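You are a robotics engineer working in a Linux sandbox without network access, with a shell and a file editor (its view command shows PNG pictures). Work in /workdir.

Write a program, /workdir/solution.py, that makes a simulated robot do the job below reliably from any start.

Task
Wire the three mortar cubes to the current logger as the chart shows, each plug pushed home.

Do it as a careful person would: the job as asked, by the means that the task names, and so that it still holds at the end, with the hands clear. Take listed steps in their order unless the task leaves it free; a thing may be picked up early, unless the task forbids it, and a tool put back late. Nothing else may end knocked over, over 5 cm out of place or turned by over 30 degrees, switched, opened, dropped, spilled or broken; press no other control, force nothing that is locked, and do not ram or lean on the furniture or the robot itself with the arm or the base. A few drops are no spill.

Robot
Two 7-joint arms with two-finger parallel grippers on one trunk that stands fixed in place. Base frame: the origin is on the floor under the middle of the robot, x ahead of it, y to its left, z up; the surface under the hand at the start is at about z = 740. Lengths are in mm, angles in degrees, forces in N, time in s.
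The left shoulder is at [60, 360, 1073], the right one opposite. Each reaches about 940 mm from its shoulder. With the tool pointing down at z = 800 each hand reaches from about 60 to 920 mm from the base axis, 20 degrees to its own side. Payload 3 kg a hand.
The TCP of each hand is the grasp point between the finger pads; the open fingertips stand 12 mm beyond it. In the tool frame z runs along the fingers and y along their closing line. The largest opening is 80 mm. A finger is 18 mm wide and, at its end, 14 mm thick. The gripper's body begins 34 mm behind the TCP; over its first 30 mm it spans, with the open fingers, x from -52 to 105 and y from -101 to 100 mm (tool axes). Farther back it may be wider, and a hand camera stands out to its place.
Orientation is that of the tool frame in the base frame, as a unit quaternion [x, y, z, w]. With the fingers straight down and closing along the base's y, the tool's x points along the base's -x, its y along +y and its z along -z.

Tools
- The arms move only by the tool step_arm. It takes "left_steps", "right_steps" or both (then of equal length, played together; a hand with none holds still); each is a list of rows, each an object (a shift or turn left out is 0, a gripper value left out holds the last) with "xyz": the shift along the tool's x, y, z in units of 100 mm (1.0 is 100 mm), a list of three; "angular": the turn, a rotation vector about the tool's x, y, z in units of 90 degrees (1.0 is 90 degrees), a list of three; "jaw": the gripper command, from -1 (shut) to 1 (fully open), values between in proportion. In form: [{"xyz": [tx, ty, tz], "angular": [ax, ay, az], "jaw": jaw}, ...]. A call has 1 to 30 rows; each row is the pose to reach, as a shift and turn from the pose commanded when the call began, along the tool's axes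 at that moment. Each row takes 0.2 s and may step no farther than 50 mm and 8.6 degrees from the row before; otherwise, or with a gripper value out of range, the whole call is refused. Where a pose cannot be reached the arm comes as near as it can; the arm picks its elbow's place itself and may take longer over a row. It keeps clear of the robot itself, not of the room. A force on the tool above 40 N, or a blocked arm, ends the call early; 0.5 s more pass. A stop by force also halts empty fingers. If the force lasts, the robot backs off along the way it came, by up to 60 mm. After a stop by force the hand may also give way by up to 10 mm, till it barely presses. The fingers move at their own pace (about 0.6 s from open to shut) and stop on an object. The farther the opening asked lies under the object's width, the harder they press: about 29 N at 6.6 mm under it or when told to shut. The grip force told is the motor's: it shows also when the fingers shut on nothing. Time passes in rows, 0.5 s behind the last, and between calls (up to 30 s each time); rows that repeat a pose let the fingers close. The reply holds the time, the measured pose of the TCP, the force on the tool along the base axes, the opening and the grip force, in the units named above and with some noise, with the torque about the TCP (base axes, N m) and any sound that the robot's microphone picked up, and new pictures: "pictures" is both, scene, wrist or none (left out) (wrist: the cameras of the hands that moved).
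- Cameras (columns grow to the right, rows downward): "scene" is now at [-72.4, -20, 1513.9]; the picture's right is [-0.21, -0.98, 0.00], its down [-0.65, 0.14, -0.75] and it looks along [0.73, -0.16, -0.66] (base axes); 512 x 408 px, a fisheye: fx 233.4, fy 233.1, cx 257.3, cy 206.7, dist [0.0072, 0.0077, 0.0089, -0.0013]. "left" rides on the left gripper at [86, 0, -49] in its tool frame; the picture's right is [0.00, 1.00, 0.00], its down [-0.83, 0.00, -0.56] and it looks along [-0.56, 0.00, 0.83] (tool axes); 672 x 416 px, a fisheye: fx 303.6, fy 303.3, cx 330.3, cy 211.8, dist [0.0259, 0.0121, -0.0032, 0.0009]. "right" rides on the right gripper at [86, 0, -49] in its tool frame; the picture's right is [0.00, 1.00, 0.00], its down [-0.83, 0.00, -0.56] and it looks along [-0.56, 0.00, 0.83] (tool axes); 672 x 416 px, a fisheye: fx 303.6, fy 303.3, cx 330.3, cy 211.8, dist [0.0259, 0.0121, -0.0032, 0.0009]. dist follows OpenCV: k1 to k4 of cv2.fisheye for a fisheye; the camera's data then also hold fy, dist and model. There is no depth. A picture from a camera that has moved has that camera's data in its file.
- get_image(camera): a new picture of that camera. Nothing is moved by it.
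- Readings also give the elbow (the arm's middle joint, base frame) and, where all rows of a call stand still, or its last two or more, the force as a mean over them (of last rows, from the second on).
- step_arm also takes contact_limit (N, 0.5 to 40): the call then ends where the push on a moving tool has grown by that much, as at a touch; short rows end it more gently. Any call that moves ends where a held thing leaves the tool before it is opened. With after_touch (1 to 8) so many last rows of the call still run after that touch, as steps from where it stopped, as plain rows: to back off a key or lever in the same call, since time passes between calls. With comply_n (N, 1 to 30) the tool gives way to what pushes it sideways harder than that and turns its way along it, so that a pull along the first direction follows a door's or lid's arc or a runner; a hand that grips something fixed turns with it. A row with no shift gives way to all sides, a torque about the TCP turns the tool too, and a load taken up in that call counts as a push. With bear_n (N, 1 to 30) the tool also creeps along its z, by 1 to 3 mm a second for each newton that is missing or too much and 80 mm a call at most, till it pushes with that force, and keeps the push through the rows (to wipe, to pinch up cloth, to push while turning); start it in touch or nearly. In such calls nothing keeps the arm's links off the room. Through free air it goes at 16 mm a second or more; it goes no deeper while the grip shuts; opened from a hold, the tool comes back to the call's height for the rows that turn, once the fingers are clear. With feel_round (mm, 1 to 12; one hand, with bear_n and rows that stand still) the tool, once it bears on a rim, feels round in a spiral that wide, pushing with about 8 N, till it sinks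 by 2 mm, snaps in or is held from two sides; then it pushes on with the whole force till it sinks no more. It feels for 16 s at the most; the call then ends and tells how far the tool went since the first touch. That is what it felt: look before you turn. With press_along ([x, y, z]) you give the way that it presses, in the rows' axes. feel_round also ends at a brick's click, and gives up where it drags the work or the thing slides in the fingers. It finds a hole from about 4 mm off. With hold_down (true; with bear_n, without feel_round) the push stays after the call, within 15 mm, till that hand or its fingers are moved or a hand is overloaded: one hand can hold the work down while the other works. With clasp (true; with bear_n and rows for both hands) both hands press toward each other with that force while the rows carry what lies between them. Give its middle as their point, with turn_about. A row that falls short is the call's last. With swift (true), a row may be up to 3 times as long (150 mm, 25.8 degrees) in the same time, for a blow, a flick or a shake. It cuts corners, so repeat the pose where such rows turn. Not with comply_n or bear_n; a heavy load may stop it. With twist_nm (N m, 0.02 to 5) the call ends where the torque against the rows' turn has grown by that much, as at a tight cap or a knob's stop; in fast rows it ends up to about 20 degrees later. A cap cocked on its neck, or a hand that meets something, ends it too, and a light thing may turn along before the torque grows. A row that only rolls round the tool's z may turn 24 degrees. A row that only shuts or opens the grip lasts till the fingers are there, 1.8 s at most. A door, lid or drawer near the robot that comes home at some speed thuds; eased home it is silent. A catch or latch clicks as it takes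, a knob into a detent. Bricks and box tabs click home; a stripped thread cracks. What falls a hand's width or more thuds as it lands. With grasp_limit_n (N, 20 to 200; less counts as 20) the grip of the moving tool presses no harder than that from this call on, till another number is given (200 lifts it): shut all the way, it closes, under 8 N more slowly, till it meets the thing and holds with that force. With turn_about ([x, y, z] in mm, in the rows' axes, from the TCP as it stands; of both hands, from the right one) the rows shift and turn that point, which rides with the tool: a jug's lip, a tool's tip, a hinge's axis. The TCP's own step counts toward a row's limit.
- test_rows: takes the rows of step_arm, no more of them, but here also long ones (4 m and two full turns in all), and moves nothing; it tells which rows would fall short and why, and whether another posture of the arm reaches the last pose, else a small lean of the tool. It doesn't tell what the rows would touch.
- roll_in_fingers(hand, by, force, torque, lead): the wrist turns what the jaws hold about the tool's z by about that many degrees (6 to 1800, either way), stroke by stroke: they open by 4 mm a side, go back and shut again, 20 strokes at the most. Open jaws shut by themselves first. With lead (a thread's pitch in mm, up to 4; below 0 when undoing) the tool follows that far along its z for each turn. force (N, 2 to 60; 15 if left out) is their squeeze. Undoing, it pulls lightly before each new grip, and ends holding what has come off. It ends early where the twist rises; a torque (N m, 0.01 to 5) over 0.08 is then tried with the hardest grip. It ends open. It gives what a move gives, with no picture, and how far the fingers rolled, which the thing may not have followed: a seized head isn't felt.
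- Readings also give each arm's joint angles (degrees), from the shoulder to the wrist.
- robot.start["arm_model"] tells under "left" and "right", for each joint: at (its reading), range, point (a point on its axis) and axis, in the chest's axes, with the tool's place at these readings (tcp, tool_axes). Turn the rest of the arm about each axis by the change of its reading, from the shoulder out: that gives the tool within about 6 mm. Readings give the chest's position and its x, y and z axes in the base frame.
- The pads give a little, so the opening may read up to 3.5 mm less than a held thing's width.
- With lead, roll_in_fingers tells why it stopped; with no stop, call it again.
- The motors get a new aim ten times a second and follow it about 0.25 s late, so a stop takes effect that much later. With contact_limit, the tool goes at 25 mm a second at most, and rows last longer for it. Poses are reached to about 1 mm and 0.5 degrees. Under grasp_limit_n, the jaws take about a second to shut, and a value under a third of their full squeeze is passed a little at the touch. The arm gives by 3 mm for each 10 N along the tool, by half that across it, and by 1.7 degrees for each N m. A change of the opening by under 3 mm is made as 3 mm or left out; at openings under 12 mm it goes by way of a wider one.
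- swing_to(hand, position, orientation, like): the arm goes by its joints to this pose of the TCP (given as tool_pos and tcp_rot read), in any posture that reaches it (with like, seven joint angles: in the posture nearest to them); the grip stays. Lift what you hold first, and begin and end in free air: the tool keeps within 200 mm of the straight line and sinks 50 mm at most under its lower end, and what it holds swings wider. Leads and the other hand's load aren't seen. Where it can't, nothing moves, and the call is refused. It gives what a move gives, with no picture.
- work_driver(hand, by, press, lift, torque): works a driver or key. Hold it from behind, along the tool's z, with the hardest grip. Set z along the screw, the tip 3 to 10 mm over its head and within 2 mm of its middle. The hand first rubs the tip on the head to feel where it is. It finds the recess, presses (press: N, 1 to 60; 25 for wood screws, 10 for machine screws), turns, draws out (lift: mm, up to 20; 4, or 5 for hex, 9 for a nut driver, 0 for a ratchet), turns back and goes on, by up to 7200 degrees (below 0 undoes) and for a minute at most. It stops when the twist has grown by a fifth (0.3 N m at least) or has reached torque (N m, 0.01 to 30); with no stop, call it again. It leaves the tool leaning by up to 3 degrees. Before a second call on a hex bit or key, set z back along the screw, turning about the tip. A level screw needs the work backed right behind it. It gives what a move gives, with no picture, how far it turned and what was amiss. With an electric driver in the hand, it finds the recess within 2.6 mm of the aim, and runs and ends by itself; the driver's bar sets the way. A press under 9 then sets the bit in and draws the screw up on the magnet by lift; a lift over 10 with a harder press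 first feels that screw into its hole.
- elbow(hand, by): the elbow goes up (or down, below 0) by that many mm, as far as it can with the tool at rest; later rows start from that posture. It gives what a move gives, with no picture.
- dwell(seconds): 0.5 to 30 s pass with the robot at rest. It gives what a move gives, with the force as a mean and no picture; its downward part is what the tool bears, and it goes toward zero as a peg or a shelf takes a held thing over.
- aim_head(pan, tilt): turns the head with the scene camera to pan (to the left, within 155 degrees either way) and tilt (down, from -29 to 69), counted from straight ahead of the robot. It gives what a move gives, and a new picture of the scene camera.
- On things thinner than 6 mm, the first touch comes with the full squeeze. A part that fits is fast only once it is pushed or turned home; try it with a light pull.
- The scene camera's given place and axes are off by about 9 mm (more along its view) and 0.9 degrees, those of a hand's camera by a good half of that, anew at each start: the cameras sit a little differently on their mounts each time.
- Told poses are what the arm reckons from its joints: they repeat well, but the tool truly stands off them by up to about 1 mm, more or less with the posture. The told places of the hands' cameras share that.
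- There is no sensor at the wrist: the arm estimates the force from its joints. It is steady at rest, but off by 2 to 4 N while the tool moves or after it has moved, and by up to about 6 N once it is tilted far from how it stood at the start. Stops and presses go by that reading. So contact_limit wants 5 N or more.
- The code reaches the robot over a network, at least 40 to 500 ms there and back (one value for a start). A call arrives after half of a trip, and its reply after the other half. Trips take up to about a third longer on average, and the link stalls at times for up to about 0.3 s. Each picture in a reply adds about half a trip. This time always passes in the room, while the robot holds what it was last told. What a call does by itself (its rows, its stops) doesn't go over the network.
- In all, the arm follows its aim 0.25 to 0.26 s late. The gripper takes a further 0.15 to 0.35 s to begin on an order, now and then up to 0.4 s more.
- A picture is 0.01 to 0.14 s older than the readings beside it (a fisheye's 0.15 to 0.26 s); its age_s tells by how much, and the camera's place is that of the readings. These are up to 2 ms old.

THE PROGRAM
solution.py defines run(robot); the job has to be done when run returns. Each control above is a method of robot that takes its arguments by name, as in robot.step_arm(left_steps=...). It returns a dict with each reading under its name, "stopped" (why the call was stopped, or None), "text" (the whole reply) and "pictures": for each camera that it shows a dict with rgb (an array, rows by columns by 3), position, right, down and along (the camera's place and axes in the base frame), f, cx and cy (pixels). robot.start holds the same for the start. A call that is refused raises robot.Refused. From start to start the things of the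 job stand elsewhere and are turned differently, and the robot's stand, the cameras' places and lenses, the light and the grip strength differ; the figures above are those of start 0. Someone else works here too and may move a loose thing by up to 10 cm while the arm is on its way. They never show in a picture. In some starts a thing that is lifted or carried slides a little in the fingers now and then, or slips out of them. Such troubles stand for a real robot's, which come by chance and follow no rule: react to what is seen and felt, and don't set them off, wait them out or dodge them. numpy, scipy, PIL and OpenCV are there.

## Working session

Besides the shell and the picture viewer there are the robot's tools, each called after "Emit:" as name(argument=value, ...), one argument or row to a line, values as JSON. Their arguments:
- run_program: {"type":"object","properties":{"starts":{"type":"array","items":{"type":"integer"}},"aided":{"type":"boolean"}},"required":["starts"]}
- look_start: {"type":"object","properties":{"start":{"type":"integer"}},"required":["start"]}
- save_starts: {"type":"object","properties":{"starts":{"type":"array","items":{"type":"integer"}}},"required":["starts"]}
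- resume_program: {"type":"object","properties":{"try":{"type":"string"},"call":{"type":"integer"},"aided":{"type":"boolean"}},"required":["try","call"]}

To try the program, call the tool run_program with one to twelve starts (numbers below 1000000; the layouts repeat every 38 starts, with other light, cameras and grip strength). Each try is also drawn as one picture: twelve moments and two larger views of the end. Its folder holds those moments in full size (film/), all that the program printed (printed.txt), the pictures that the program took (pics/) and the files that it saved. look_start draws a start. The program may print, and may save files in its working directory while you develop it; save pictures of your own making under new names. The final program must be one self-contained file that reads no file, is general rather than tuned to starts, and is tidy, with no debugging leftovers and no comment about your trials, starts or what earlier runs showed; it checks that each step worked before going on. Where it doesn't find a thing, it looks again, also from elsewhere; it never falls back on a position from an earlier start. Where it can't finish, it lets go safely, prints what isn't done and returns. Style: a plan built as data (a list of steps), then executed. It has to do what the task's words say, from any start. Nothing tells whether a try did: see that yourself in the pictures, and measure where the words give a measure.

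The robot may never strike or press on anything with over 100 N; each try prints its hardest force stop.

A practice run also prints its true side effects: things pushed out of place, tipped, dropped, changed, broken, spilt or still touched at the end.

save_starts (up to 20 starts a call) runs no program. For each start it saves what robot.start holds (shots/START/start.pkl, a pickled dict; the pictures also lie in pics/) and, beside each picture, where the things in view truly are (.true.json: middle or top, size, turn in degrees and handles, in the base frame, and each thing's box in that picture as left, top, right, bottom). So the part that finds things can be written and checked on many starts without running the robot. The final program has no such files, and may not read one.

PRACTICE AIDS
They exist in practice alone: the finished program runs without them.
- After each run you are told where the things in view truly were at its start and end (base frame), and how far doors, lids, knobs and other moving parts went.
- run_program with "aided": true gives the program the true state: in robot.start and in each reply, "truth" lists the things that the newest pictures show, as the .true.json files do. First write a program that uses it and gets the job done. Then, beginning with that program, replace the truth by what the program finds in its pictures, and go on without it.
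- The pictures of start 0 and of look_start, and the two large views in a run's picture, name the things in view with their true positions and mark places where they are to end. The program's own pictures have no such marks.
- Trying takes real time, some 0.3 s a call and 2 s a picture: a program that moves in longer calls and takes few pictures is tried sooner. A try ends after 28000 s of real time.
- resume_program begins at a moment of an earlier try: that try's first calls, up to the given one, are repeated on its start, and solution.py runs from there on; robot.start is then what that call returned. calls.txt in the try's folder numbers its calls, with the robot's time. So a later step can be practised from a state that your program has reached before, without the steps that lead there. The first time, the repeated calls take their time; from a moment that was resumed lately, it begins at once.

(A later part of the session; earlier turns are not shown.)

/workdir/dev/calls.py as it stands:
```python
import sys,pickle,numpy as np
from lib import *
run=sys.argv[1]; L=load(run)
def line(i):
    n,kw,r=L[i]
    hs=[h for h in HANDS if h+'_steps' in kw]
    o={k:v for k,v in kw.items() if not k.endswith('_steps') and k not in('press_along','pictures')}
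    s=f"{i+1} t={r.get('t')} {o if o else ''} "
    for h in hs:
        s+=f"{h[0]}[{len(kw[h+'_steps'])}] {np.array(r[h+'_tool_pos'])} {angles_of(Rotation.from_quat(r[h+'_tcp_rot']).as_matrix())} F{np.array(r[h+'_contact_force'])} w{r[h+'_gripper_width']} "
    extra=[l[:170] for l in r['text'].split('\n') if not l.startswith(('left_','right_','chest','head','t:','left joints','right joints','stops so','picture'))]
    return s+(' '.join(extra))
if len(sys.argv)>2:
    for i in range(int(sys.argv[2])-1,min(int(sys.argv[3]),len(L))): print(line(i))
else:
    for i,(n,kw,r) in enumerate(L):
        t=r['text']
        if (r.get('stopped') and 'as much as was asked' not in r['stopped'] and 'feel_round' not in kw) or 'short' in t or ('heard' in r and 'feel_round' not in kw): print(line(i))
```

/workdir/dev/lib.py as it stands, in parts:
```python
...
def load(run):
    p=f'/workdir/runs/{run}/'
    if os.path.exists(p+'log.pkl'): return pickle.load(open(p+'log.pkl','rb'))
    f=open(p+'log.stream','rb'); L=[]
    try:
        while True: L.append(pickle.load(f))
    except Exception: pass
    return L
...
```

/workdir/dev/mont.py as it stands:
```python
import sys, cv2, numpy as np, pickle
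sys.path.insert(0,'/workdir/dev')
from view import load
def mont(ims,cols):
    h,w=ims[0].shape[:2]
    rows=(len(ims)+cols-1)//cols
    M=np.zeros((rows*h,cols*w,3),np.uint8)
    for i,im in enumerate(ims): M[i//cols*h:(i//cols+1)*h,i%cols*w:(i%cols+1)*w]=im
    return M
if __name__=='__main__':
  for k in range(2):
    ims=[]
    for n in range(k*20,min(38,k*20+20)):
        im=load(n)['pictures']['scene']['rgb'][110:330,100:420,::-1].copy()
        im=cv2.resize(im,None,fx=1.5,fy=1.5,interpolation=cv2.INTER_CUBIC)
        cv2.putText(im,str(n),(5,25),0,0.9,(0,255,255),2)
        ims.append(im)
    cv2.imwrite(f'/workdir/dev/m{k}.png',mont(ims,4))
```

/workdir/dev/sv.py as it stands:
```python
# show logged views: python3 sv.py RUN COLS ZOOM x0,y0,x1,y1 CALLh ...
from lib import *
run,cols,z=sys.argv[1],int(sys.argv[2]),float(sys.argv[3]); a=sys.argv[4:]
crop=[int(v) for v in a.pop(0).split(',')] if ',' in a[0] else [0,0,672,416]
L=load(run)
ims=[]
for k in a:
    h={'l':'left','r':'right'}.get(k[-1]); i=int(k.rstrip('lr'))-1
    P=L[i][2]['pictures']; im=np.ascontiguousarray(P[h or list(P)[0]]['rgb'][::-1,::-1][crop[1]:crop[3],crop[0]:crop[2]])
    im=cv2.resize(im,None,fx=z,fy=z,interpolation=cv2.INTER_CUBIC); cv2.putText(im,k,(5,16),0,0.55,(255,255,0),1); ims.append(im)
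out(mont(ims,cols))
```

```bash
cd /workdir/dev; python3 - <<'E'
from lib import *
L=load('017_start7')
for n,kw,r in L[::-1]:
    if r.get('truth'):
        print(json.dumps(r['truth'])[:3500]); break
E
cat ../src/c_sockets.py | sed -n 120,247p
```

```text
[{"name": "red lead", "centre": [634.0, 109.0, 759.0], "corners": [[519.0, 90.0, 745.0], [773.0, -58.0, 779.0], [760.0, 287.0, 800.0], [516.0, 123.0, 742.0]], "top_z": 800.0}, {"name": "red plug", "centre": [805.0, -58.0, 780.0], "size": [11.0, 11.0, 48.0], "yaw": -92.0, "tilt": 91, "foot_top_z": [773.0, 787.0]}, {"name": "red plug", "centre": [791.0, 294.0, 800.0], "size": [11.0, 11.0, 48.0], "yaw": -89.0, "tilt": 90, "foot_top_z": [794.0, 806.0]}, {"name": "black lead", "centre": [650.0, 68.0, 758.0], "corners": [[542.0, 46.0, 749.0], [773.0, -102.0, 780.0], [771.0, 244.0, 800.0], [538.0, 85.0, 742.0]], "top_z": 800.0}, {"name": "black plug", "centre": [802.0, 251.0, 800.0], "size": [11.0, 11.0, 48.0], "yaw": -80.0, "tilt": 90, "foot_top_z": [794.0, 806.0]}, {"name": "black plug", "centre": [805.0, -102.0, 780.0], "size": [11.0, 11.0, 48.0], "yaw": -97.0, "tilt": 90, "foot_top_z": [774.0, 786.0]}, {"name": "red lead", "centre": [672.0, -14.0, 758.0], "corners": [[574.0, -41.0, 756.0], [773.0, -152.0, 780.0], [773.0, 152.0, 800.0], [712.0, 129.0, 774.0]], "top_z": 800.0}, {"name": "red plug", "centre": [805.0, -152.0, 780.0], "size": [11.0, 11.0, 48.0], "yaw": -90.0, "tilt": 90, "foot_top_z": [774.0, 786.0]}, {"name": "red plug", "centre": [805.0, 152.0, 800.0], "size": [11.0, 11.0, 48.0], "yaw": 90.0, "tilt": 90, "foot_top_z": [792.0, 808.0]}, {"name": "black lead", "centre": [650.0, -152.0, 754.0], "corners": [[535.0, -167.0, 742.0], [773.0, -329.0, 800.0], [773.0, -8.0, 780.0], [537.0, -125.0, 742.0]], "top_z":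 800.0}, {"name": "black plug", "centre": [805.0, -8.0, 780.0], "size": [11.0, 11.0, 48.0], "yaw": -89.0, "tilt": 90, "foot_top_z": [773.0, 787.0]}, {"name": "black plug", "centre": [805.0, -329.0, 800.0], "size": [11.0, 11.0, 48.0], "yaw": 88.0, "tilt": 90, "foot_top_z": [794.0, 806.0]}, {"name": "red lead", "centre": [638.0, -137.0, 756.0], "corners": [[521.0, -162.0, 742.0], [773.0, -285.0, 800.0], [773.0, 36.0, 780.0], [519.0, -121.0, 742.0]], "top_z": 800.0}, {"name": "red plug", "centre": [805.0, 36.0, 780.0], "size": [11.0, 11.0, 48.0], "yaw": -83.0, "tilt": 90, "foot_top_z": [774.0, 786.0]}, {"name": "red plug", "centre": [805.0, -285.0, 800.0], "size": [11.0, 11.0, 48.0], "yaw": -89.0, "tilt": 90, "foot_top_z": [794.0, 806.0]}, {"name": "black lead", "centre": [690.0, -16.0, 755.0], "corners": [[699.0, -158.0, 744.0], [773.0, -196.0, 780.0], [773.0, 108.0, 800.0], [655.0, 95.0, 746.0]], "top_z": 800.0}]
        for view, (numbers, pixels), slip in zip(views, seen, slips):
            view.seat(seats[HANDS.index(view.hand)] * seat_spread + slip * view_spread)
            error = (view.project(points[numbers]) - pixels) / 0.2
            errors.append((error / (1 + np.sum(error ** 2, 1, keepdims=True) / 9) ** 0.25).ravel())
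        return np.concatenate(errors + [x[size:], (points[:, 2] - places[:, 2]) / height_spread])

    start = np.concatenate([np.ravel(places)] + [mounts[hand] / seat_spread for hand in HANDS]
                           + [np.zeros(6 * len(views))])
    x = optimize.least_squares(misfit, start, max_nfev=25, ftol=1e-4).x
    misfit(x)
    return x[:size].reshape(-1, 3), dict(zip(HANDS, x[size:size + 12].reshape(2, 6) * seat_spread))


def fit_label(view, place, yaws, reach, cell):
    """The best fit of a cube's square label near a place: its quality, middle and yaw."""
    span = np.arange(-LABEL_HALF - 5, LABEL_HALF + 5.1, cell)
    radius = np.maximum(*np.abs(np.meshgrid(span, span))).astype(np.float32)
    template, border = np.tanh(LABEL_HALF - radius), (radius > LABEL_HALF - 4.5).astype(np.float32)
    size, half, fits = len(span) + 2 * int(reach / cell), len(span) // 2, []
    for yaw in yaws:
        ahead, left = cell * heading(yaw), cell * heading(yaw + 90)
        points = grid(place - (size // 2) * (ahead + left), ahead, left, size, size)
        colours, seen = view.sample(points)
        score = cv2.matchTemplate(np.ascontiguousarray(colours[..., 1]), template, cv2.TM_CCOEFF_NORMED, mask=border)
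        score = np.nan_to_num(score, posinf=0.0) * seen[half:-half, half:-half]
        row, column = np.unravel_index(np.argmax(score), score.shape)
        fits.append((float(score[row, column]), points[row + half, column + half], yaw))
    return max(fits, key=lambda fit: fit[0])


class Thing:
    """A cube or the logger, known by its row of sockets: red, black, red and so on from the left."""

    def __init__(self, places):
        self.middle = places.mean(0)
        self.yaw = yaw_of(places[0] - places[-1]) - 90
        self.offsets = (places - self.middle) @ heading(self.yaw + 90)
        self.plugged = [False] * len(places)
        self.is_logger = len(places) > 2
        self.name = "the logger" if self.is_logger else "a cube"
        self.channels = ()          # the names of the logger's pairs of sockets
        self.backed = False         # whether it has been pushed against the rail

    def point(self, depth, left, up=0.0):
        return self.middle + depth * heading(self.yaw) + left * heading(self.yaw + 90) + up * UP

    def socket(self, index):
        return self.point(0.0, self.offsets[index])

    def socket_name(self, index):
        return f"channel {self.channels[index // 2]} of the logger" if self.is_logger else self.name

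    def blocks(self):
        """The room that the thing and its plugs take: (near, far, right, left, top) about its face."""
        cube = [(0, 25, -41, 41, 95), (25, 125, -50, 50, 100), (60, 100, -36, 36, 130)]
        body = [(0, 120, -144, 144, 80)] if self.is_logger else cube
        top = self.middle[2] - TABLE_Z + PLUG_RADIUS
        return body + [(-45, 0, left - 6, left + 6, top) for left, used in zip(self.offsets, self.plugged) if used]

    def hulls(self):
        """The corners of what hides the table from a camera."""
        return [np.array([self.point(a, b, TABLE_Z + c - self.middle[2]) for a in (near - 2, far + 300 * (near >= 0))
                          for b in (right - 1, left + 1) for c in (0 if near >= 0 else top - 12, top)])
                for near, far, right, left, top in self.blocks()]

    def gap(self, points):
        """How far points, or the nearest of them, stay from the thing."""
        depth, side = (points - self.middle) @ heading(self.yaw), (points - self.middle) @ heading(self.yaw + 90)
        return min(np.max([near - depth, depth - far, right - side, side - left, points[..., 2] - TABLE_Z - top], 0).min()
                   for near, far, right, left, top in self.blocks())

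    def ring_shows(self, views, index):
        return any(np.linalg.norm(view.project(self.socket(index)) - ring["pixel"]) < 6 for view in views for ring in view.rings)

    def shows(self, views):
        """Whether the views show most of the free sockets, or a cube's label, where they are thought to be."""
        return 2 * sum(self.ring_shows(views, i) for i in self.free()) >= len(self.free()) or not self.is_logger and any(
            fit_label(view, self.point(*LABEL), [self.yaw], 4, 1.0)[0] > 0.64 for view in views)

    def locate(self, views, others, reach, plugs=()):
        """Finds the thing again by its free sockets and by the plugs in it, within reach of where it was.

        Gives the sockets that were seen."""
        taken = [other.socket(i) for other in others for i in range(len(other.offsets))]
        spots = [(plug["socket"], (plug["colour"] == "red", True), 1e-6) for plug in plugs]
        for view in views:
            for ring in view.rings:
                spot = view.meet(ring["pixel"], self.middle, UP)
                ratio = np.linalg.norm(spot - view.position) / np.linalg.norm(ring["place"] - view.position)
                if abs(ratio - 1) < 0.14 and all(np.linalg.norm(view.project(p) - ring["pixel"]) > 6 for p in taken):
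                    spots.append((spot, (ring["red"], False), np.linalg.norm(spot - view.position) ** -2))
        kinds = [(i % 2 == 0, used) for i, used in enumerate(self.plugged)]
        best, least = [], 0.0
        for (anchor, kind, _), i, turn in itertools.product(spots, range(len(kinds)), np.arange(-36, 37, 2.0)):
            across = heading(self.yaw + turn + 90)
            middle = anchor - self.offsets[i] * across
            moved = np.linalg.norm(middle - self.middle)
            if kind == kinds[i] and moved < reach:
                hits = [(j, spot, weight) for j in range(len(kinds)) for spot, other, weight in spots
                        if other == kinds[j] and np.linalg.norm(spot - middle - self.offsets[j] * across) < 5.0]
                cost = moved / 150 + abs(turn) / 90 - len({hit[0] for hit in hits})
                if cost < least:
                    best, least = hits, cost
        if best:
            numbers, places, weights = (np.array(column) for column in zip(*best))
            centre, offset = np.average(places, 0, weights), np.average(self.offsets[numbers], 0, weights)
            if len(set(numbers)) > 1:
                self.yaw = yaw_of((weights * (self.offsets[numbers] - offset)) @ (places - centre)) - 90
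            self.middle = centre - offset * heading(self.yaw + 90)
        return {hit[0] for hit in best}

    def square_up(self, view, anchor=None):
        """Takes a cube's turn from the label on its top, about the socket that was seen; gives whether it showed."""
        _, place, yaw = fit_label(view, self.point(*LABEL), self.yaw + np.arange(-42, 43, 7.0), 40, 46 / 30)
        quality, place, yaw = fit_label(view, place, yaw + np.arange(-6, 7.0), 3, 0.5)
        pivot, (depth, left, up) = place, LABEL
        if anchor is not None:
            pivot, depth, left, up = self.socket(anchor), 0.0, self.offsets[anchor], 0.0
            quality *= abs(np.linalg.norm(place - pivot) - np.linalg.norm(self.point(*LABEL) - pivot)) < 4
            yaw = yaw_of(place - pivot) + math.degrees(math.atan2(left, LABEL[0]))
        note("  label", self.name, round(quality, 2), round(yaw, 1), "was", round(self.yaw, 1))
        if quality > 0.62:
            self.yaw = yaw
            self.middle = self.middle + pivot - self.point(depth, left, up)
        return quality > 0.62

    def free(self):
        return {i for i, used in enumerate(self.plugged) if not used}
```

```bash
cd /workdir/dev; sed -n '/call 114$/,/call 188$/p' ../runs/017_start4/notes.txt; python3 calls.py 017_start4 148 163; echo; sed -n '/call 89$/,/call 143$/p' ../runs/017_start12/notes.txt;  python3 calls.py 017_start12 104 120
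```

```text
plug black 10 [446.4  58.2] 54 seen True -> cube B 1 t 255.3 call 114
 inspect 0.89 off [-0.5  0.   0. ] -3.0
 choice plug left cost 0.11 trouble 0.0 tilt 10.0 yaw 51 along -4
 hover 0.92 [-3.3  1.3  0. ] -0.5
 touch 0.6 rise 0.0 opening 22.0 width 10.1
 lined up {0, 1} [ 0.2 -0.   0. ] 2.7 w 10.1 F [0.2 0.3 1.5] side False
 held -9.0 4.8 call 126
SETBACK a plug has turned in the fingers call 126
 lay down [635.3 104.5 745.5] 3 1.42
  tug [636.  149.4 884.6] [-1.3  0.1  1.3] to [633.9 104.4 885. ] call 128
plug black 10 [643.2 102.2] 2 seen True -> cube B 1 t 317.1 call 139
 inspect 0.73 off [0.6 1.  0. ] -0.5
 choice plug left cost 0.68 trouble 0.62 tilt 10.0 yaw 1 along -4
 hover 0.83 [0.3 0.4 0. ] 0.0
 touch 3.2 rise 3.8 opening 22.0 width 10.1
 lined up {0, 1} [-0.2 -0.   0. ] 2.7 w 10.1 F [0.6 0.8 1.3] side False
 held -1.5 -0.4 call 151
 feel 4 [52.9 -3.1 -2.6] 1.8 None [51.8, -1.9, -1.4] [-4.7 -1.3  3.2] 10.1  call 153
  wiggle [-0.1  0.2 -0.3] [ 2.2 -1.   6.6]
 slid 31.3 home False clean False
  label cube B 0.75 6.7 was 2.7
 refound cube B [745.6 240.2 800. ] 6.7 moved [ 9.  -2.2  0. ] looks 1 {0}
  check cube B 1 [] ring True home False call 159
SETBACK a plug has come out of its socket call 159
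plug black 10 [729.5 204.3] 4 seen True -> cube B 1 t 376.5 call 164
 inspect 0.67 off [-0.3 11.1  0. ] 1.5
 choice plug left cost 0.48 trouble 0.36 tilt 22.0 yaw 6 along -10
 hover -1.5 [3.8 2.5 0. ] 2.5
SETBACK a plug was not where it had been seen call 167
plug black 10 [729.4 205.4] 4 seen True -> cube B 1 t 397.2 call 173
 inspect 0.66 off [-0.3 11.1  0. ] -2.5
 choice cable left cost 1.41 trouble 0.18 tilt 4.0 yaw 19 along -53
 draw out 54 touch 3.2 width 0.0
SETBACK a cable could not be pinched call 182
plug black 10 [728.8 207.4] 2 seen True -> cube B 1 t 426.9 call 188
148 t=341.6 {'contact_limit': 5.0} l[5] [607.2 184.2 905.2] [ 2.8 10.  -0.1] F[0.6 0.9 1.3] w10.1 
149 t=342.5  l[2] [607.3 184.  905.2] [ 2.8 10.  -0.1] F[0.6 0.8 1.3] w10.1 
150 t=344.2  l[4] [637.9 215.9 879.5] [ 2.8 10.2 -0. ] F[0.7 0.  0.9] w10.1 
151 t=345.8  l[5] [638.  216.3 810.8] [ 2.8 10.2 -0. ] F[0.6 0.5 2. ] w10.1 
152 t=347.5  l[4] [656.5 216.7 810.8] [ 2.8 10.2 -0. ] F[-1.5  1.3 -0.1] w10.1 
153 t=359.6 {'bear_n': 12.0, 'feel_round': 5.5} l[10] [721.1 215.7 809.7] [ 4.4  8.2 -0.3] F[-4.7 -1.3  3.2] w10.1 the left tool went since the first touch: [51.8, -1.9, -1.4]
154 t=361.0  l[4] [721.  215.9 809.4] [ 4.2  8.9 -0.3] F[ 2.2 -1.   6.6] w10.1 
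155 t=362.0  l[2] [720.  216.1 809.7] [ 4.3  8.4 -0.2] F[2.9 0.7 0.4] w10.1 
156 t=363.5  l[4] [719.7 217.3 810.6] [ 4.3  8.4 -0.2] F[0.8 0.7 2.2] w22.1 
157 t=364.7  l[3] [719.6 217.1 855.4] [ 4.3  8.4 -0.1] F[-0.1  1.   0.8] w22.1 
158 t=365.7  l[2] [718.9 216.4 905.8] [ 4.3  8.4 -0.2] F[-0.5  1.   1. ] w22.1 
159 t=367.0  l[4] [640.8 264.3 915.7] [-0.   5.   0.1] F[0.5 1.7 2.5] w79.6 
160 t=368.9  l[2] [640.5 264.4 959.9] [-0.   5.   0.1] F[-0.2 -0.8 -0.8] w79.6 
161 t=370.6 {'hand': 'left', 'position': [639.1700866995137, 184.46519865311274, 1000.0], 'orientation': [0.0, 0.9876883405951378, 0.0, -0.15643446504023087], 'like': [16.863746948024048, 0.0, 0.0, 120.0, 0.0, 60.0, 16.863746948024048]} 
162 t=373.4 {'hand': 'right', 'position': [639.1700866995137, -135.53480134688726, 1000.0], 'orientation': [0.0, 0.9876883405951378, 0.0, -0.15643446504023087], 'like': [21.187847697327463, 0.0, 0.0, 120.0, 0.0, 60.0, 21.187847697327463]} 
163 t=374.4  l[2] [638.7 184.4 999.7] [  0.1 -18.1  -0.1] F[0.4 0.4 2.2] w79.6 r[2] [ 638.7 -135.6 1000.4] [ -0.  -17.7  -0.1] F[0.1 0.1 1.5] w79.6 

plug black 8 [590.4 -29.3] 97 seen True -> cube B 1 t 202.1 call 89
 inspect 0.87 off [1.1 1.  0. ] 0.0
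 choice plug left cost 1.03 trouble 0.55 tilt 10.0 yaw 97 along -10
 hover 0.83 [-1.1  2.2  0. ] 0.0
 touch 1.9 rise 3.8 opening 22.0 width 9.9
 backing out
 lined up {0, 1} [ 0.2 -0.1 -0. ] -5.5 w 9.9 F [-0.6 -0.2 -1. ] side False
 held -1.5 -0.7 call 102
 feel 4 [13.6  0.5 -1.1] 1.4 None [13.0, -1.2, 0.1] [-0.1 -0.9 -1.2] 9.9  it sank and bears a call 104
  wiggle [-0.2 -0.1 -0.3] [ 1.5 -0.6  5.4]
 shove width 1.8 went [40.4 -4.7 -1.6] of 165 snap False backed True call 111
 slid 32.0 home False clean True
  label cube B 0.7 0.2 was -5.5
 refound cube B [761.1 240.  800. ] 0.2 moved [ 5.1 -2.6  0. ] looks 1 {0}
  check cube B 1 [] ring True home False call 117
SETBACK a plug has come out of its socket call 117
plug black 8 [672.3 228.6] -6 seen False -> cube B 1 t 290.9 call 124
 sought [ 777.6 -164.4  745.5] 76 -1.5 call 126
 choice cable right cost 3.17 trouble 1.91 tilt 4.0 yaw -52 along -103
 draw out 278 touch 0.5 width 0.0
SETBACK a cable could not be pinched call 135
plug black 8 [ 777.6 -164.4] 76 seen False -> cube B 1 t 334.8 call 143
104 t=249.1 {'bear_n': 12.0, 'feel_round': 4.0} l[10] [691.6 226.8 811.1] [-4.9  8.6 -0.1] F[-0.1 -0.9 -1.2] w9.9 the left tool went since the first touch: [13.0, -1.2, 0.1] stopped in row 10 (left hand): it sank and bears again, or is held from two sides; the commanded pose is now the measured one
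105 t=250.3  l[3] [691.4 226.7 810.8] [-5.1  9.1 -0.1] F[ 1.5 -0.6  5.4] w9.9 
106 t=251.4  l[2] [691.5 226.7 811. ] [-4.9  8.8  0. ] F[ 4.8 -1.1 -1.8] w9.9 
107 t=253.4  l[4] [691.5 226.7 811.1] [-5.1  8.6  0. ] F[-1.6 -0.3 -0.7] w22.0 
108 t=254.4  l[2] [673.6 228.5 806.5] [-5.1  8.7 -0.1] F[ 0.6 -1.1  0.6] w22.0 
109 t=256.2  l[4] [673.5 228.6 806.5] [-5.1  8.7 -0.1] F[ 0.4 -1.   0.7] w1.8 
110 t=262.8 {'contact_limit': 22.0} l[30] [715.5 221.4 804.7] [-5.2  8.  -0.2] F[-19.   -4.2   1.1] w1.5 
111 t=263.9 {'contact_limit': 5.0} l[30] [713.3 220.  804.9] [-5.1  7.7 -0.3] F[-7.6 -1.9  2. ] w1.5 stopped in row 3 (left hand): the force on the tool changed by as much as was asked; the commanded pose now lies on the row's line, as far along as the tool got
112 t=267.1  l[4] [711.7 219.4 805.5] [-5.1  7.7 -0.3] F[ 0.2 -0.6 -0.6] w21.6 
113 t=268.3  l[3] [715.8 221.2 849.5] [-5.1  7.8 -0.3] F[-1.5 -0.4 -1.2] w21.6 
114 t=269.3  l[2] [715.5 221.5 904.7] [-5.1  7.8 -0.3] F[ 0.2 -0.4  0.6] w21.6 
115 t=270.4  l[2] [715.2 221.2 959.5] [-5.1  7.8 -0.3] F[-0.2  0.7 -0.7] w21.6 
116 t=272.7 {'hand': 'left', 'position': [663.1197429107547, 264.41485970246225, 970.0], 'orientation': [1.2389506915722344e-16, 0.9990482215818577, -5.4093755411196854e-18, 0.04361938736533599], 'like': [8.987058265181092, 0.0, 0.0, 120.0, 0.0, 60.0, 8.987058265181078]} 
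117 t=274.4  l[3] [663.  264.7 915.2] [-0.2  4.9  0.4] F[-1.  -0.9  0.8] w80.1 
118 t=276.2  l[2] [662.4 264.2 959.6] [-0.2  4.9  0.4] F[-1.3 -0.7 -0.6] w80.1 
119 t=277.9 {'hand': 'left', 'position': [616.5199158167258, 183.5939190414547, 1000.0], 'orientation': [0.0, 0.9876883405951378, 0.0, -0.15643446504023087], 'like': [17.568898361178324, 0.0, 0.0, 120.0, 0.0, 60.0, 17.568898361178324]} 
120 t=280.4 {'hand': 'right', 'position': [616.5199158167258, -136.4060809585453, 1000.0], 'orientation': [0.0, 0.9876883405951378, 0.0, -0.15643446504023087], 'like': [21.906589155754872, 0.0, 0.0, 120.0, 0.0, 60.0, 21.906589155754872]} 
```

```bash
cd /workdir/dev; python3 sv.py 017_start12 2 1.2 102 117 124l 126 >/dev/null; cp m0.png m1.png; python3 sv.py 017_start4 2 1.2 151 159 163l 166; python3 - <<'E'
from lib import *
for run,calls in (('017_start12',(102,117,124)),('017_start4',(151,159,163))):
    L=load(run)
    for c in calls:
        print(run,c,[(t['name'],t['centre'],t.get('yaw'),t.get('tilt')) for t in L[c-1][2].get('truth',[]) if 'black plug' in t['name'] and t['centre'][1]>150 or 'lead' not in t['name'] and 'plug' not in t['name']])
E
```

```text
017_start12 102 [('black plug', [669.0, 179.0, 746.0], 7.0, 89), ('black plug', [570.0, 190.0, 746.0], -33.0, 90)]
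017_start12 117 [('black plug', [669.0, 179.0, 746.0], 7.0, 89), ('black plug', [570.0, 190.0, 746.0], -33.0, 90)]
017_start12 124 [('black plug', [669.0, 179.0, 746.0], 7.0, 89), ('black plug', [570.0, 190.0, 746.0], -33.0, 90)]
017_start4 151 [('black plug', [572.0, 160.0, 746.0], 10.0, 90), ('black plug', [609.0, 151.0, 746.0], 5.0, 90), ('black plug', [651.0, 217.0, 800.0], 170.0, 83)]
017_start4 159 [('black plug', [572.0, 160.0, 746.0], 10.0, 90), ('black plug', [609.0, 151.0, 746.0], 5.0, 90), ('black plug', [733.0, 217.0, 799.0], 33.0, 92)]
017_start4 163 [('black plug', [572.0, 160.0, 746.0], 10.0, 90), ('black plug', [609.0, 151.0, 746.0], 5.0, 90), ('black plug', [733.0, 217.0, 799.0], 33.0, 92)]
```

View /workdir/dev/m1.png

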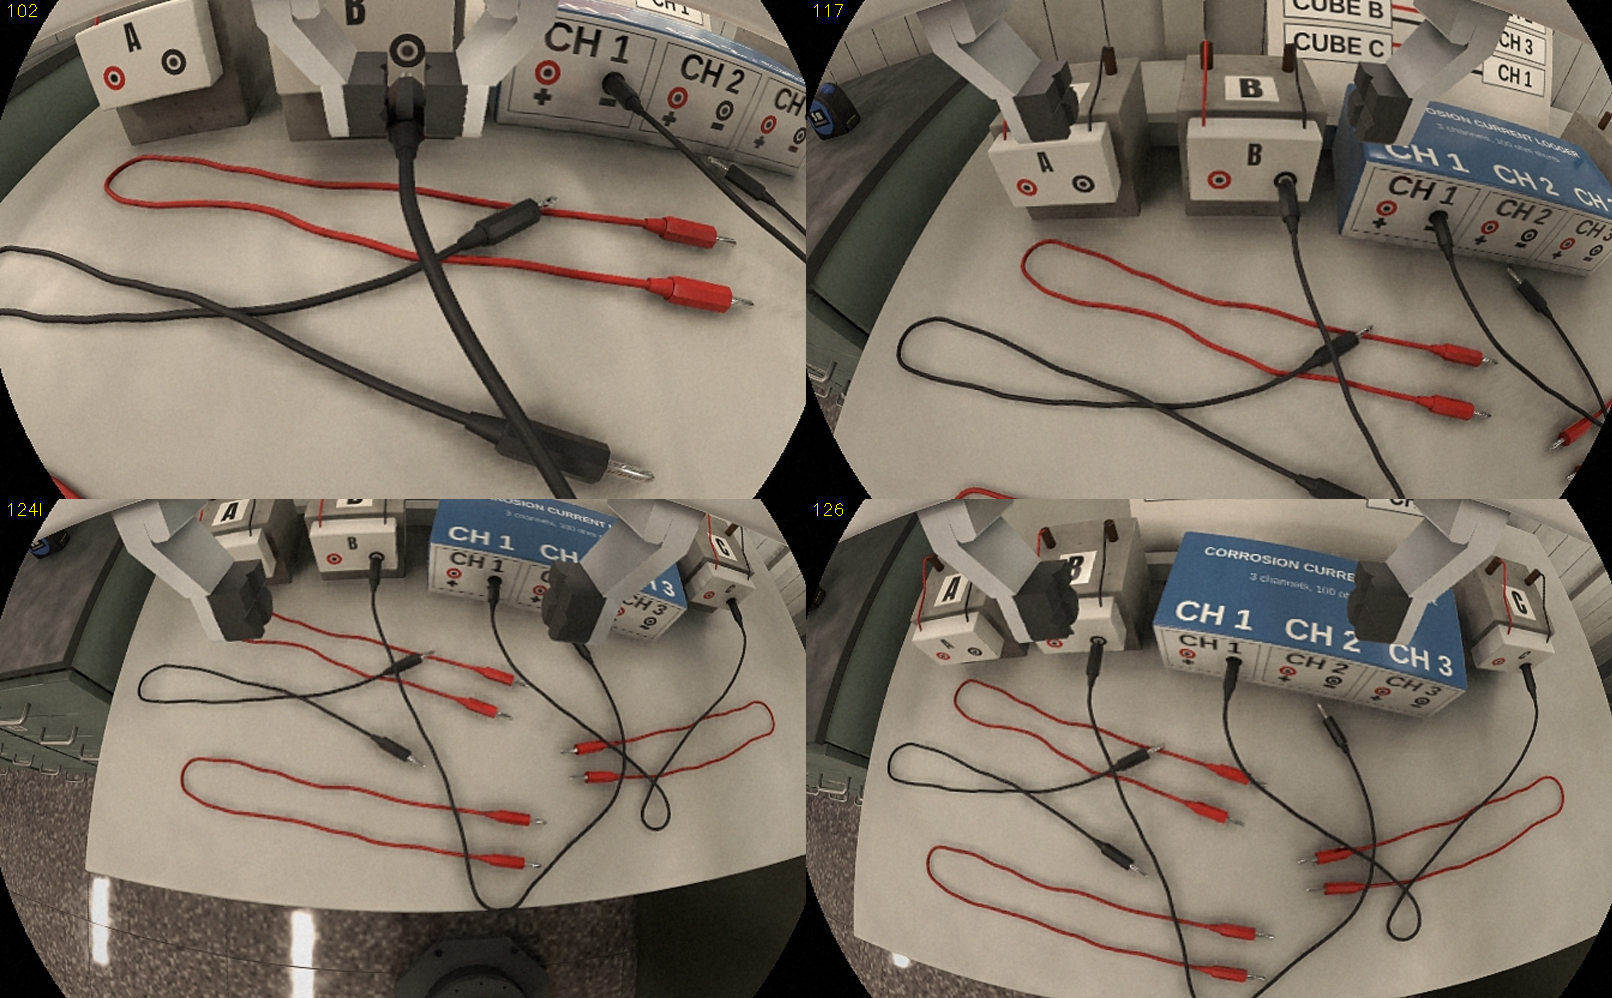

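View /workdir/dev/m0.png

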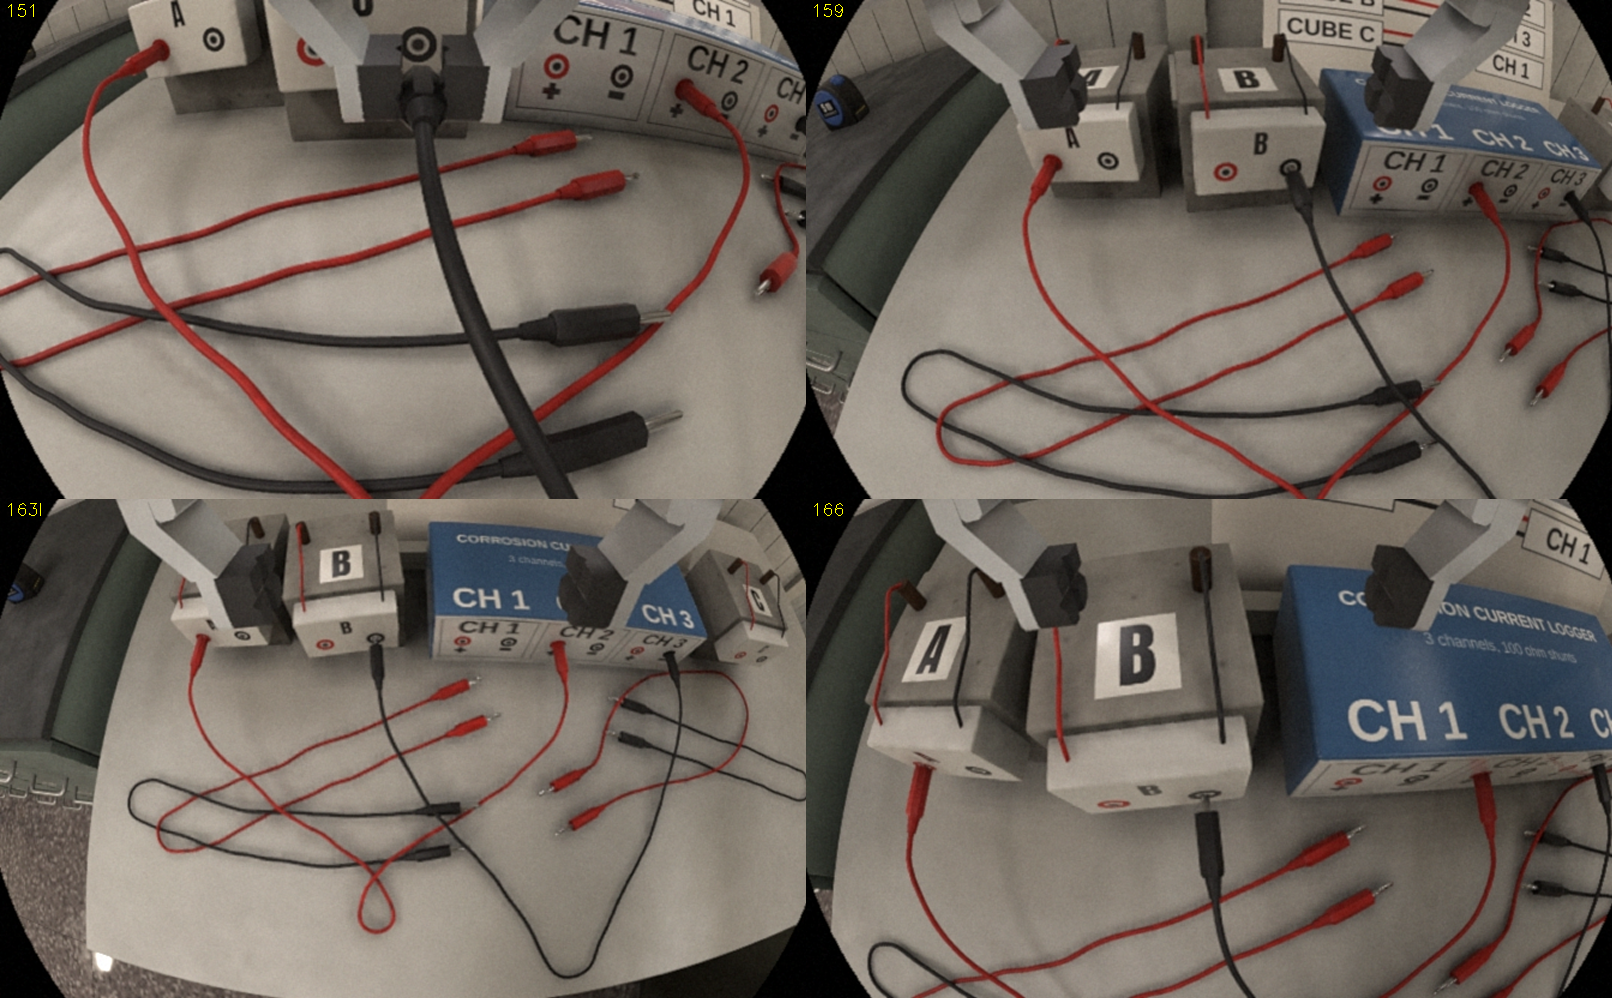

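```bash
cd /workdir/dev; cat > t40.py <<'E'
import glob,re,collections
rows=[]
for p in sorted(glob.glob('../runs/017_*/notes.txt')):
    cur=None
    for l in open(p):
        w=l.split()
        if not w: continue
        if w[0]=='plug': cur=dict(run=p.split('/')[2][4:],call=w[-1],col=w[1]); rows.append(cur)
        elif cur is None: continue
        elif w[0]=='choice': cur.update(kind=w[1],tilt=float(w[8]),along=int(w[-1]),trouble=w[6])
        elif w[0]=='touch': cur.update(above=float(w[1]),rise=float(w[3]),width=float(w[-1]))
        elif w[0]=='held': cur.update(pitch=float(w[1]),raised=float(w[2]))
        elif w[0]=='feel': cur['feel']=l[l.index('['):l.index(']')+1]
        elif w[0]=='tug': cur['tug']=cur.get('tug',0)+1
        elif w[0]=='SETBACK': cur.setdefault('set',' '.join(w[1:8]))
for r in rows:
    if r.get('rise') : print(r['run'],r['call'],r['col'],r['kind'],'tilt',r['tilt'],'along',r['along'],'above',r['above'],'w',r['width'],r.get('pitch'),r.get('raised'),r.get('feel'),r.get('tug',''),r.get('set',''))
print(len([r for r in rows if r.get('rise')==0]))
for r in rows:
    if r.get('rise')==0 and (r.get('set') or abs(r.get('pitch',0))>5): print('0:',r['run'],r['call'],r['col'],r['kind'],'tilt',r['tilt'],'along',r['along'],'above',r['above'],'w',r['width'],r.get('pitch'),r.get('raised'),r.get('feel'),r.get('tug',''),r.get('set',''))
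E
python3 t40.py; grep -h "passed its limit" ../runs/01[67]_*/notes.txt | cut -c1-100; grep -h "^ draw out" ../runs/017_*/notes.txt | awk '{printf "%s/%s/%s  ", $3,$5,$7}'
```

```text
start0 140 black plug tilt 10.0 along -4 above 0.9 w 10.1 0.0 -1.8 [19.9 -0.3  0.3]  
start0 333 black plug tilt 10.0 along -1 above 1.6 w 10.1 0.0 -2.3 [13.6 -2.4 -0.3]  
start0 534 red plug tilt 10.0 along -1 above 0.6 w 10.1 0.0 -0.5 [14.2  0.8 -0.1] 3 
start11 80 black plug tilt 10.0 along -4 above -0.1 w 10.2 0.0 -0.9 [18.6 -0.4 -0.7]  
start11 132 red plug tilt 10.0 along -10 above 4.0 w 10.2 -3.0 1.8 [10.5 -0.2 -1.1]  
start11 234 red plug tilt 10.0 along -4 above 4.3 w 10.2 -1.5 1.0 [15.   1.1 -2.1]  
start11 298 red plug tilt 10.0 along -10 above 3.5 w 10.2 -4.5 1.6 [19.3 -0.  -0.4]  
start11 319 black plug tilt 10.0 along -4 above 4.2 w 10.2 0.0 0.5 [13.1 -0.8  0.4]  
start11 348 black plug tilt 10.0 along -4 above 1.2 w 10.2 0.0 -0.9 [11.6 -0.   0.6]  
start11 450 black plug tilt 10.0 along -10 above 3.8 w 2.7 None None None  a plug could not be taken call
start11 536 black plug tilt 10.0 along -4 above 1.1 w 10.5 6.0 -5.7 None  a plug has turned in the fingers
start11 563 black plug tilt 10.0 along -4 above 4.5 w 10.2 0.0 0.0 [10.1  0.4  0.4]  
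start12 89 black plug tilt 10.0 along -10 above 1.9 w 9.9 -1.5 -0.7 [13.6  0.5 -1.1]  a plug has come out of its
start12 253 black plug tilt 10.0 along -4 above 3.2 w 9.9 0.0 -0.9 [16.1 -0.5  0.1]  
start12 286 red plug tilt 16.0 along -4 above 0.2 w 9.9 -1.5 0.9 [14.1  0.2 -0.3]  
start13 28 red plug tilt 10.0 along -7 above 1.5 w 9.9 0.0 -0.4 [11.5 -0.1  0.2]  
start13 169 red plug tilt 10.0 along -1 above 0.8 w 10.1 1.5 -0.0 [13.1  0.6  0.6]  
start13 237 black plug tilt 10.0 along -10 above -0.1 w 10.1 -7.5 4.3 [12.4 -0.8 -0.3] 1 
start13 429 black plug tilt 10.0 along -1 above 2.5 w 10.3 7.5 -4.5 [8. 0. 1.]  
start13 473 black move tilt 10.0 along -4 above -0.8 w 10.1 None None None 5 a cable was caught call 491
start13 496 black move tilt 10.0 along -4 above -0.9 w 10.3 None None None 3 a cable was caught call 512
start13 517 black move tilt 10.0 along -4 above -1.1 w 10.7 None None None 4 a cable was caught call 534
start13 539 black move tilt 10.0 along -4 above 2.7 w 10.7 None None None 3 a cable was caught call 555
start13 560 black move tilt 10.0 along -7 above 5.4 w 11.1 None None None  
start13 579 black plug tilt 16.0 along -10 above -0.7 w 10.9 3.0 3.2 [ 4.1  1.6 -7. ]  a plug has come out of its
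start14 166 black move tilt 10.0 along -10 above 0.4 w 14.8 None None None  a plug could not be taken call
start14 181 black plug tilt 10.0 along -1 above 4.6 w 10.0 0.0 0.5 [11.  -0.1 -0. ]  
start14 343 black plug tilt 10.0 along -10 above 1.0 w 10.0 -4.5 1.2 [18.   0.4 -0.2]  
start14 411 red move tilt 10.0 along -10 above 3.9 w 10.0 None None None  
start15 151 black move tilt 10.0 along -10 above 2.1 w 9.9 None None None  
start15 187 black plug tilt 10.0 along -1 above 1.0 w 10.6 0.0 -0.5 [ 8.2 -1.1  1.8]  
start19 203 red plug tilt 10.0 along -1 above 11.5 w 22.3 None None None  a plug could not be taken call
start19 216 red move tilt 10.0 along 10 above 0.9 w 21.1 None None None  a plug could not be taken call
start19 234 red move tilt 10.0 along 10 above 0.7 w 9.9 None None None  
start19 311 red plug tilt 10.0 along -4 above 3.5 w 9.9 0.0 -0.5 [13.   0.7 -1.2]  
start19 401 black plug tilt 10.0 along -4 above 3.6 w 9.9 0.0 -0.9 [21.4 -1.7  0.2]  
start2 145 red plug tilt 10.0 along -10 above 10.3 w 16.6 None None None  a plug could not be taken call
start2 200 red plug tilt 10.0 along -4 above 0.2 w 10.4 13.5 -4.5 None  a plug has turned in the fingers
start2 349 black plug tilt 10.0 along -4 above 0.4 w 10.0 -3.0 1.0 [17.6 -2.7 -0.3] 2 
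start2 380 red plug tilt 10.0 along -1 above 4.0 w 10.4 None None None 3 a cable was caught call 397
start2 516 black move tilt 10.0 along 10 above 3.6 w 10.0 None None None 5 a cable was caught call 536
start4 139 black plug tilt 10.0 along -4 above 3.2 w 10.1 -1.5 -0.4 [52.9 -3.1 -2.6]  a plug has come out of its
start4 324 black plug tilt 16.0 along -4 above 0.6 w 9.7 0.0 -0.5 [14.8 -0.3  0.4]  
start4 421 black plug tilt 10.0 along -10 above 0.7 w 9.7 0.0 0.0 [12.7  0.4  0.3]  
start4 474 red move tilt 10.0 along 4 above 7.2 w 32.3 None None None  a plug could not be taken call
start4 508 red plug tilt 10.0 along -1 above 3.8 w 9.9 1.5 -0.4 [12.3  0.1  0.4]  
start4 538 red plug tilt 22.0 along -1 above 4.0 w 9.7 0.0 -0.5 [20.   0.8 -1. ]  
start7 252 red plug tilt 10.0 along -10 above 3.0 w 9.9 -1.5 1.1 [14.3  1.5 -1.2]  
start7 506 red plug tilt 22.0 along -4 above 2.0 w 9.6 4.5 -3.3 [ 9.3 -0.5 -0.8] 1 
113
0: start0 365 black plug tilt 10.0 along -7 above 0.4 w 10.1 -10.5 3.5 None 4 a plug has turned in the fingers
0: start0 471 red plug tilt 10.0 along -10 above 0.8 w 10.1 -9.0 1.6 [11.5  3.9  1.6]  
0: start11 173 red move tilt 10.0 along -4 above 1.0 w 10.2 None None None 4 a cable was caught call 190
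0: start11 483 black plug tilt 10.0 along -4 above 0.1 w 10.9 6.0 -5.8 None  a plug has turned in the fingers
0: start13 123 black plug tilt 10.0 along -4 above -0.6 w 10.3 -1.5 1.8 [10.8 -0.9 -1.1]  cube C stands in the way call
0: start13 295 red plug tilt 10.0 along -4 above -0.4 w 10.4 36.0 -25.4 None 3 a plug has turned in the fingers
0: start13 376 black plug tilt 10.0 along -4 above 0.3 w 10.4 -7.5 3.9 [12.2 -1.   0.1]  
0: start13 405 black plug tilt 16.0 along -4 above 0.2 w 10.4 -10.5 5.8 None  a plug has turned in the fingers
0: start13 603 black plug tilt 10.0 along -4 above 0.2 w 10.5 12.0 -4.5 None  a plug has turned in the fingers
0: start13 639 black plug tilt 10.0 along -4 above 0.1 w 10.5 13.5 -4.7 [ 8.1 -0.1 -1.2]  
0: start14 54 black plug tilt 10.0 along -4 above 0.4 w 10.4 -7.5 3.0 [14.3 -0.1 -0.3]  
0: start15 174 black plug tilt 10.0 along -7 above 6.5 w 21.7 None None None  a plug could not be taken call
0: start15 228 black plug tilt 10.0 along -4 above 0.0 w 10.3 -6.0 3.0 [13.6  0.2  0.1]  
0: start19 345 red plug tilt 10.0 along -4 above 0.7 w 10.2 -6.0 2.0 [26.7  0.1  0.5]  
0: start2 269 black plug tilt 16.0 along -4 above 0.4 w 14.1 None None None  a plug could not be taken call
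0: start2 307 black plug tilt 16.0 along -4 above 0.4 w 10.4 -9.0 1.8 [15.1 -1.2  0.1]  
0: start2 541 black plug tilt 10.0 along -4 above 0.6 w 10.7 12.0 -6.9 None 1 a plug has turned in the fingers
0: start4 114 black plug tilt 10.0 along -4 above 0.6 w 10.1 -9.0 4.8 None 1 a plug has turned in the fingers
0: start4 984 red plug tilt 10.0 along -4 above 0.3 w 10.5 None None None  cube B was not found again call
0: start4 1015 red plug tilt 10.0 along -4 above 0.6 w 10.1 None None None  cube B was not found again call
0: start4 1043 red plug tilt 10.0 along -4 above 0.4 w 10.1 1.5 -1.0 [50.4 -0.2  8.4]  cube B was not found again call
0: start7 107 red move tilt 10.0 along 10 above 0.2 w 13.1 None None None  a plug could not be taken call
0: start7 184 red move tilt 10.0 along -10 above 0.1 w 10.6 None None None 5 a cable was caught call 202
0: start7 424 black plug tilt 10.0 along -4 above 0.1 w 10.1 -6.0 1.6 [12.7 -0.4  1.2]  
  latch [ 9.1  5.2 -1.9] [ 0.2 -1.9  0.7] [-4.2  2.1  2.5] snap False stopped in row 6 (left hand): 
SETBACK stopped in row 4 (right hand): the force on the tool passed its limit at 40 N (the readings 
  latch [12.2  0.5  0.8] [ 0.2 -1.4 -1.2] [ 2.4 -0.2  3.7] snap True stopped in row 6 (right hand): 
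SETBACK stopped in row 4 (right hand): the force on the tool passed its limit at 40 N (the readings 
  latch [ 2.4 -0.4 -2. ] [ 0.1 -2.4  0.3] [-5.2  0.6  4.4] snap False stopped in row 4 (left hand): 
  latch [18.6  0.6 -2.5] [-3.2 -5.1 -0.7] [-3.4  0.2  2.5] snap False stopped in row 7 (left hand): 
  latch [ 9.2 -2.3 -1.5] [-0.7 -3.   0.2] [-7.   2.9  1.6] snap True stopped in row 10 (left hand): 
  latch [ 10.8 -13.4  -2.1] [-0.4 -2.2 -1.4] [-3.9 -1.7  4.9] snap False stopped in row 8 (right han
  latch [ 7.  -2.2 -1.7] [-0.3 -1.7  0.4] [-5.1  1.5  4. ] snap True stopped in row 8 (left hand): t
  latch [ 4.4  2.3 -2.2] [-0.7 -2.9 -0.6] [-1.3 -1.6  2.8] snap True stopped in row 7 (right hand): 
SETBACK stopped in row 2 (right hand): the force on the tool passed its limit at 40 N (the readings 
SETBACK stopped in row 14 (left hand): the force on the tool passed its limit at 85 N (the readings 
SETBACK stopped in row 3 (left hand): the force on the tool passed its limit at 52 N (the readings a
SETBACK stopped in row 3 (left hand): the force on the tool passed its limit at 49 N (the readings a
SETBACK stopped in row 3 (left hand): the force on the tool passed its limit at 61 N (the readings a
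SETBACK stopped in row 2 (left hand): the force on the tool passed its limit at 56 N (the readings a
SETBACK stopped in row 3 (left hand): the force on the tool passed its limit at 125 N (the readings 
78/0.6/2.3  38/0.5/2.3  198/0.8/2.3  54/0.7/2.7  54/0.8/3.1  30/0.5/1.6  30/0.3/4.8  382/1.3/2.7  278/0.5/0.0  142/3.6/0.0  286/4.0/0.0  54/0.3/2.4  342/0.4/2.6  78/0.4/2.2  334/0.3/2.6  222/3.4/2.6  102/3.4/2.9  102/3.4/3.1  54/3.7/3.1  94/3.7/2.9  86/4.2/0.0  86/3.4/0.0  86/3.5/0.0  86/3.6/1.3  62/4.5/2.6  62/4.0/2.2  78/4.6/0.0  38/0.2/2.4  62/0.1/2.3  62/2.1/2.8  246/0.2/2.2  30/0.5/1.9  30/0.6/1.5  110/0.3/2.6  54/3.2/0.0  94/0.3/0.0  54/3.0/0.0  86/0.6/1.7  126/0.3/1.9  118/0.5/2.3  46/7.7/0.0  62/4.0/1.3  62/3.8/1.3  38/10.9/0.0  198/0.4/2.1  30/0.7/0.4  62/0.2/1.9  110/0.3/2.6  70/0.1/1.3  
```

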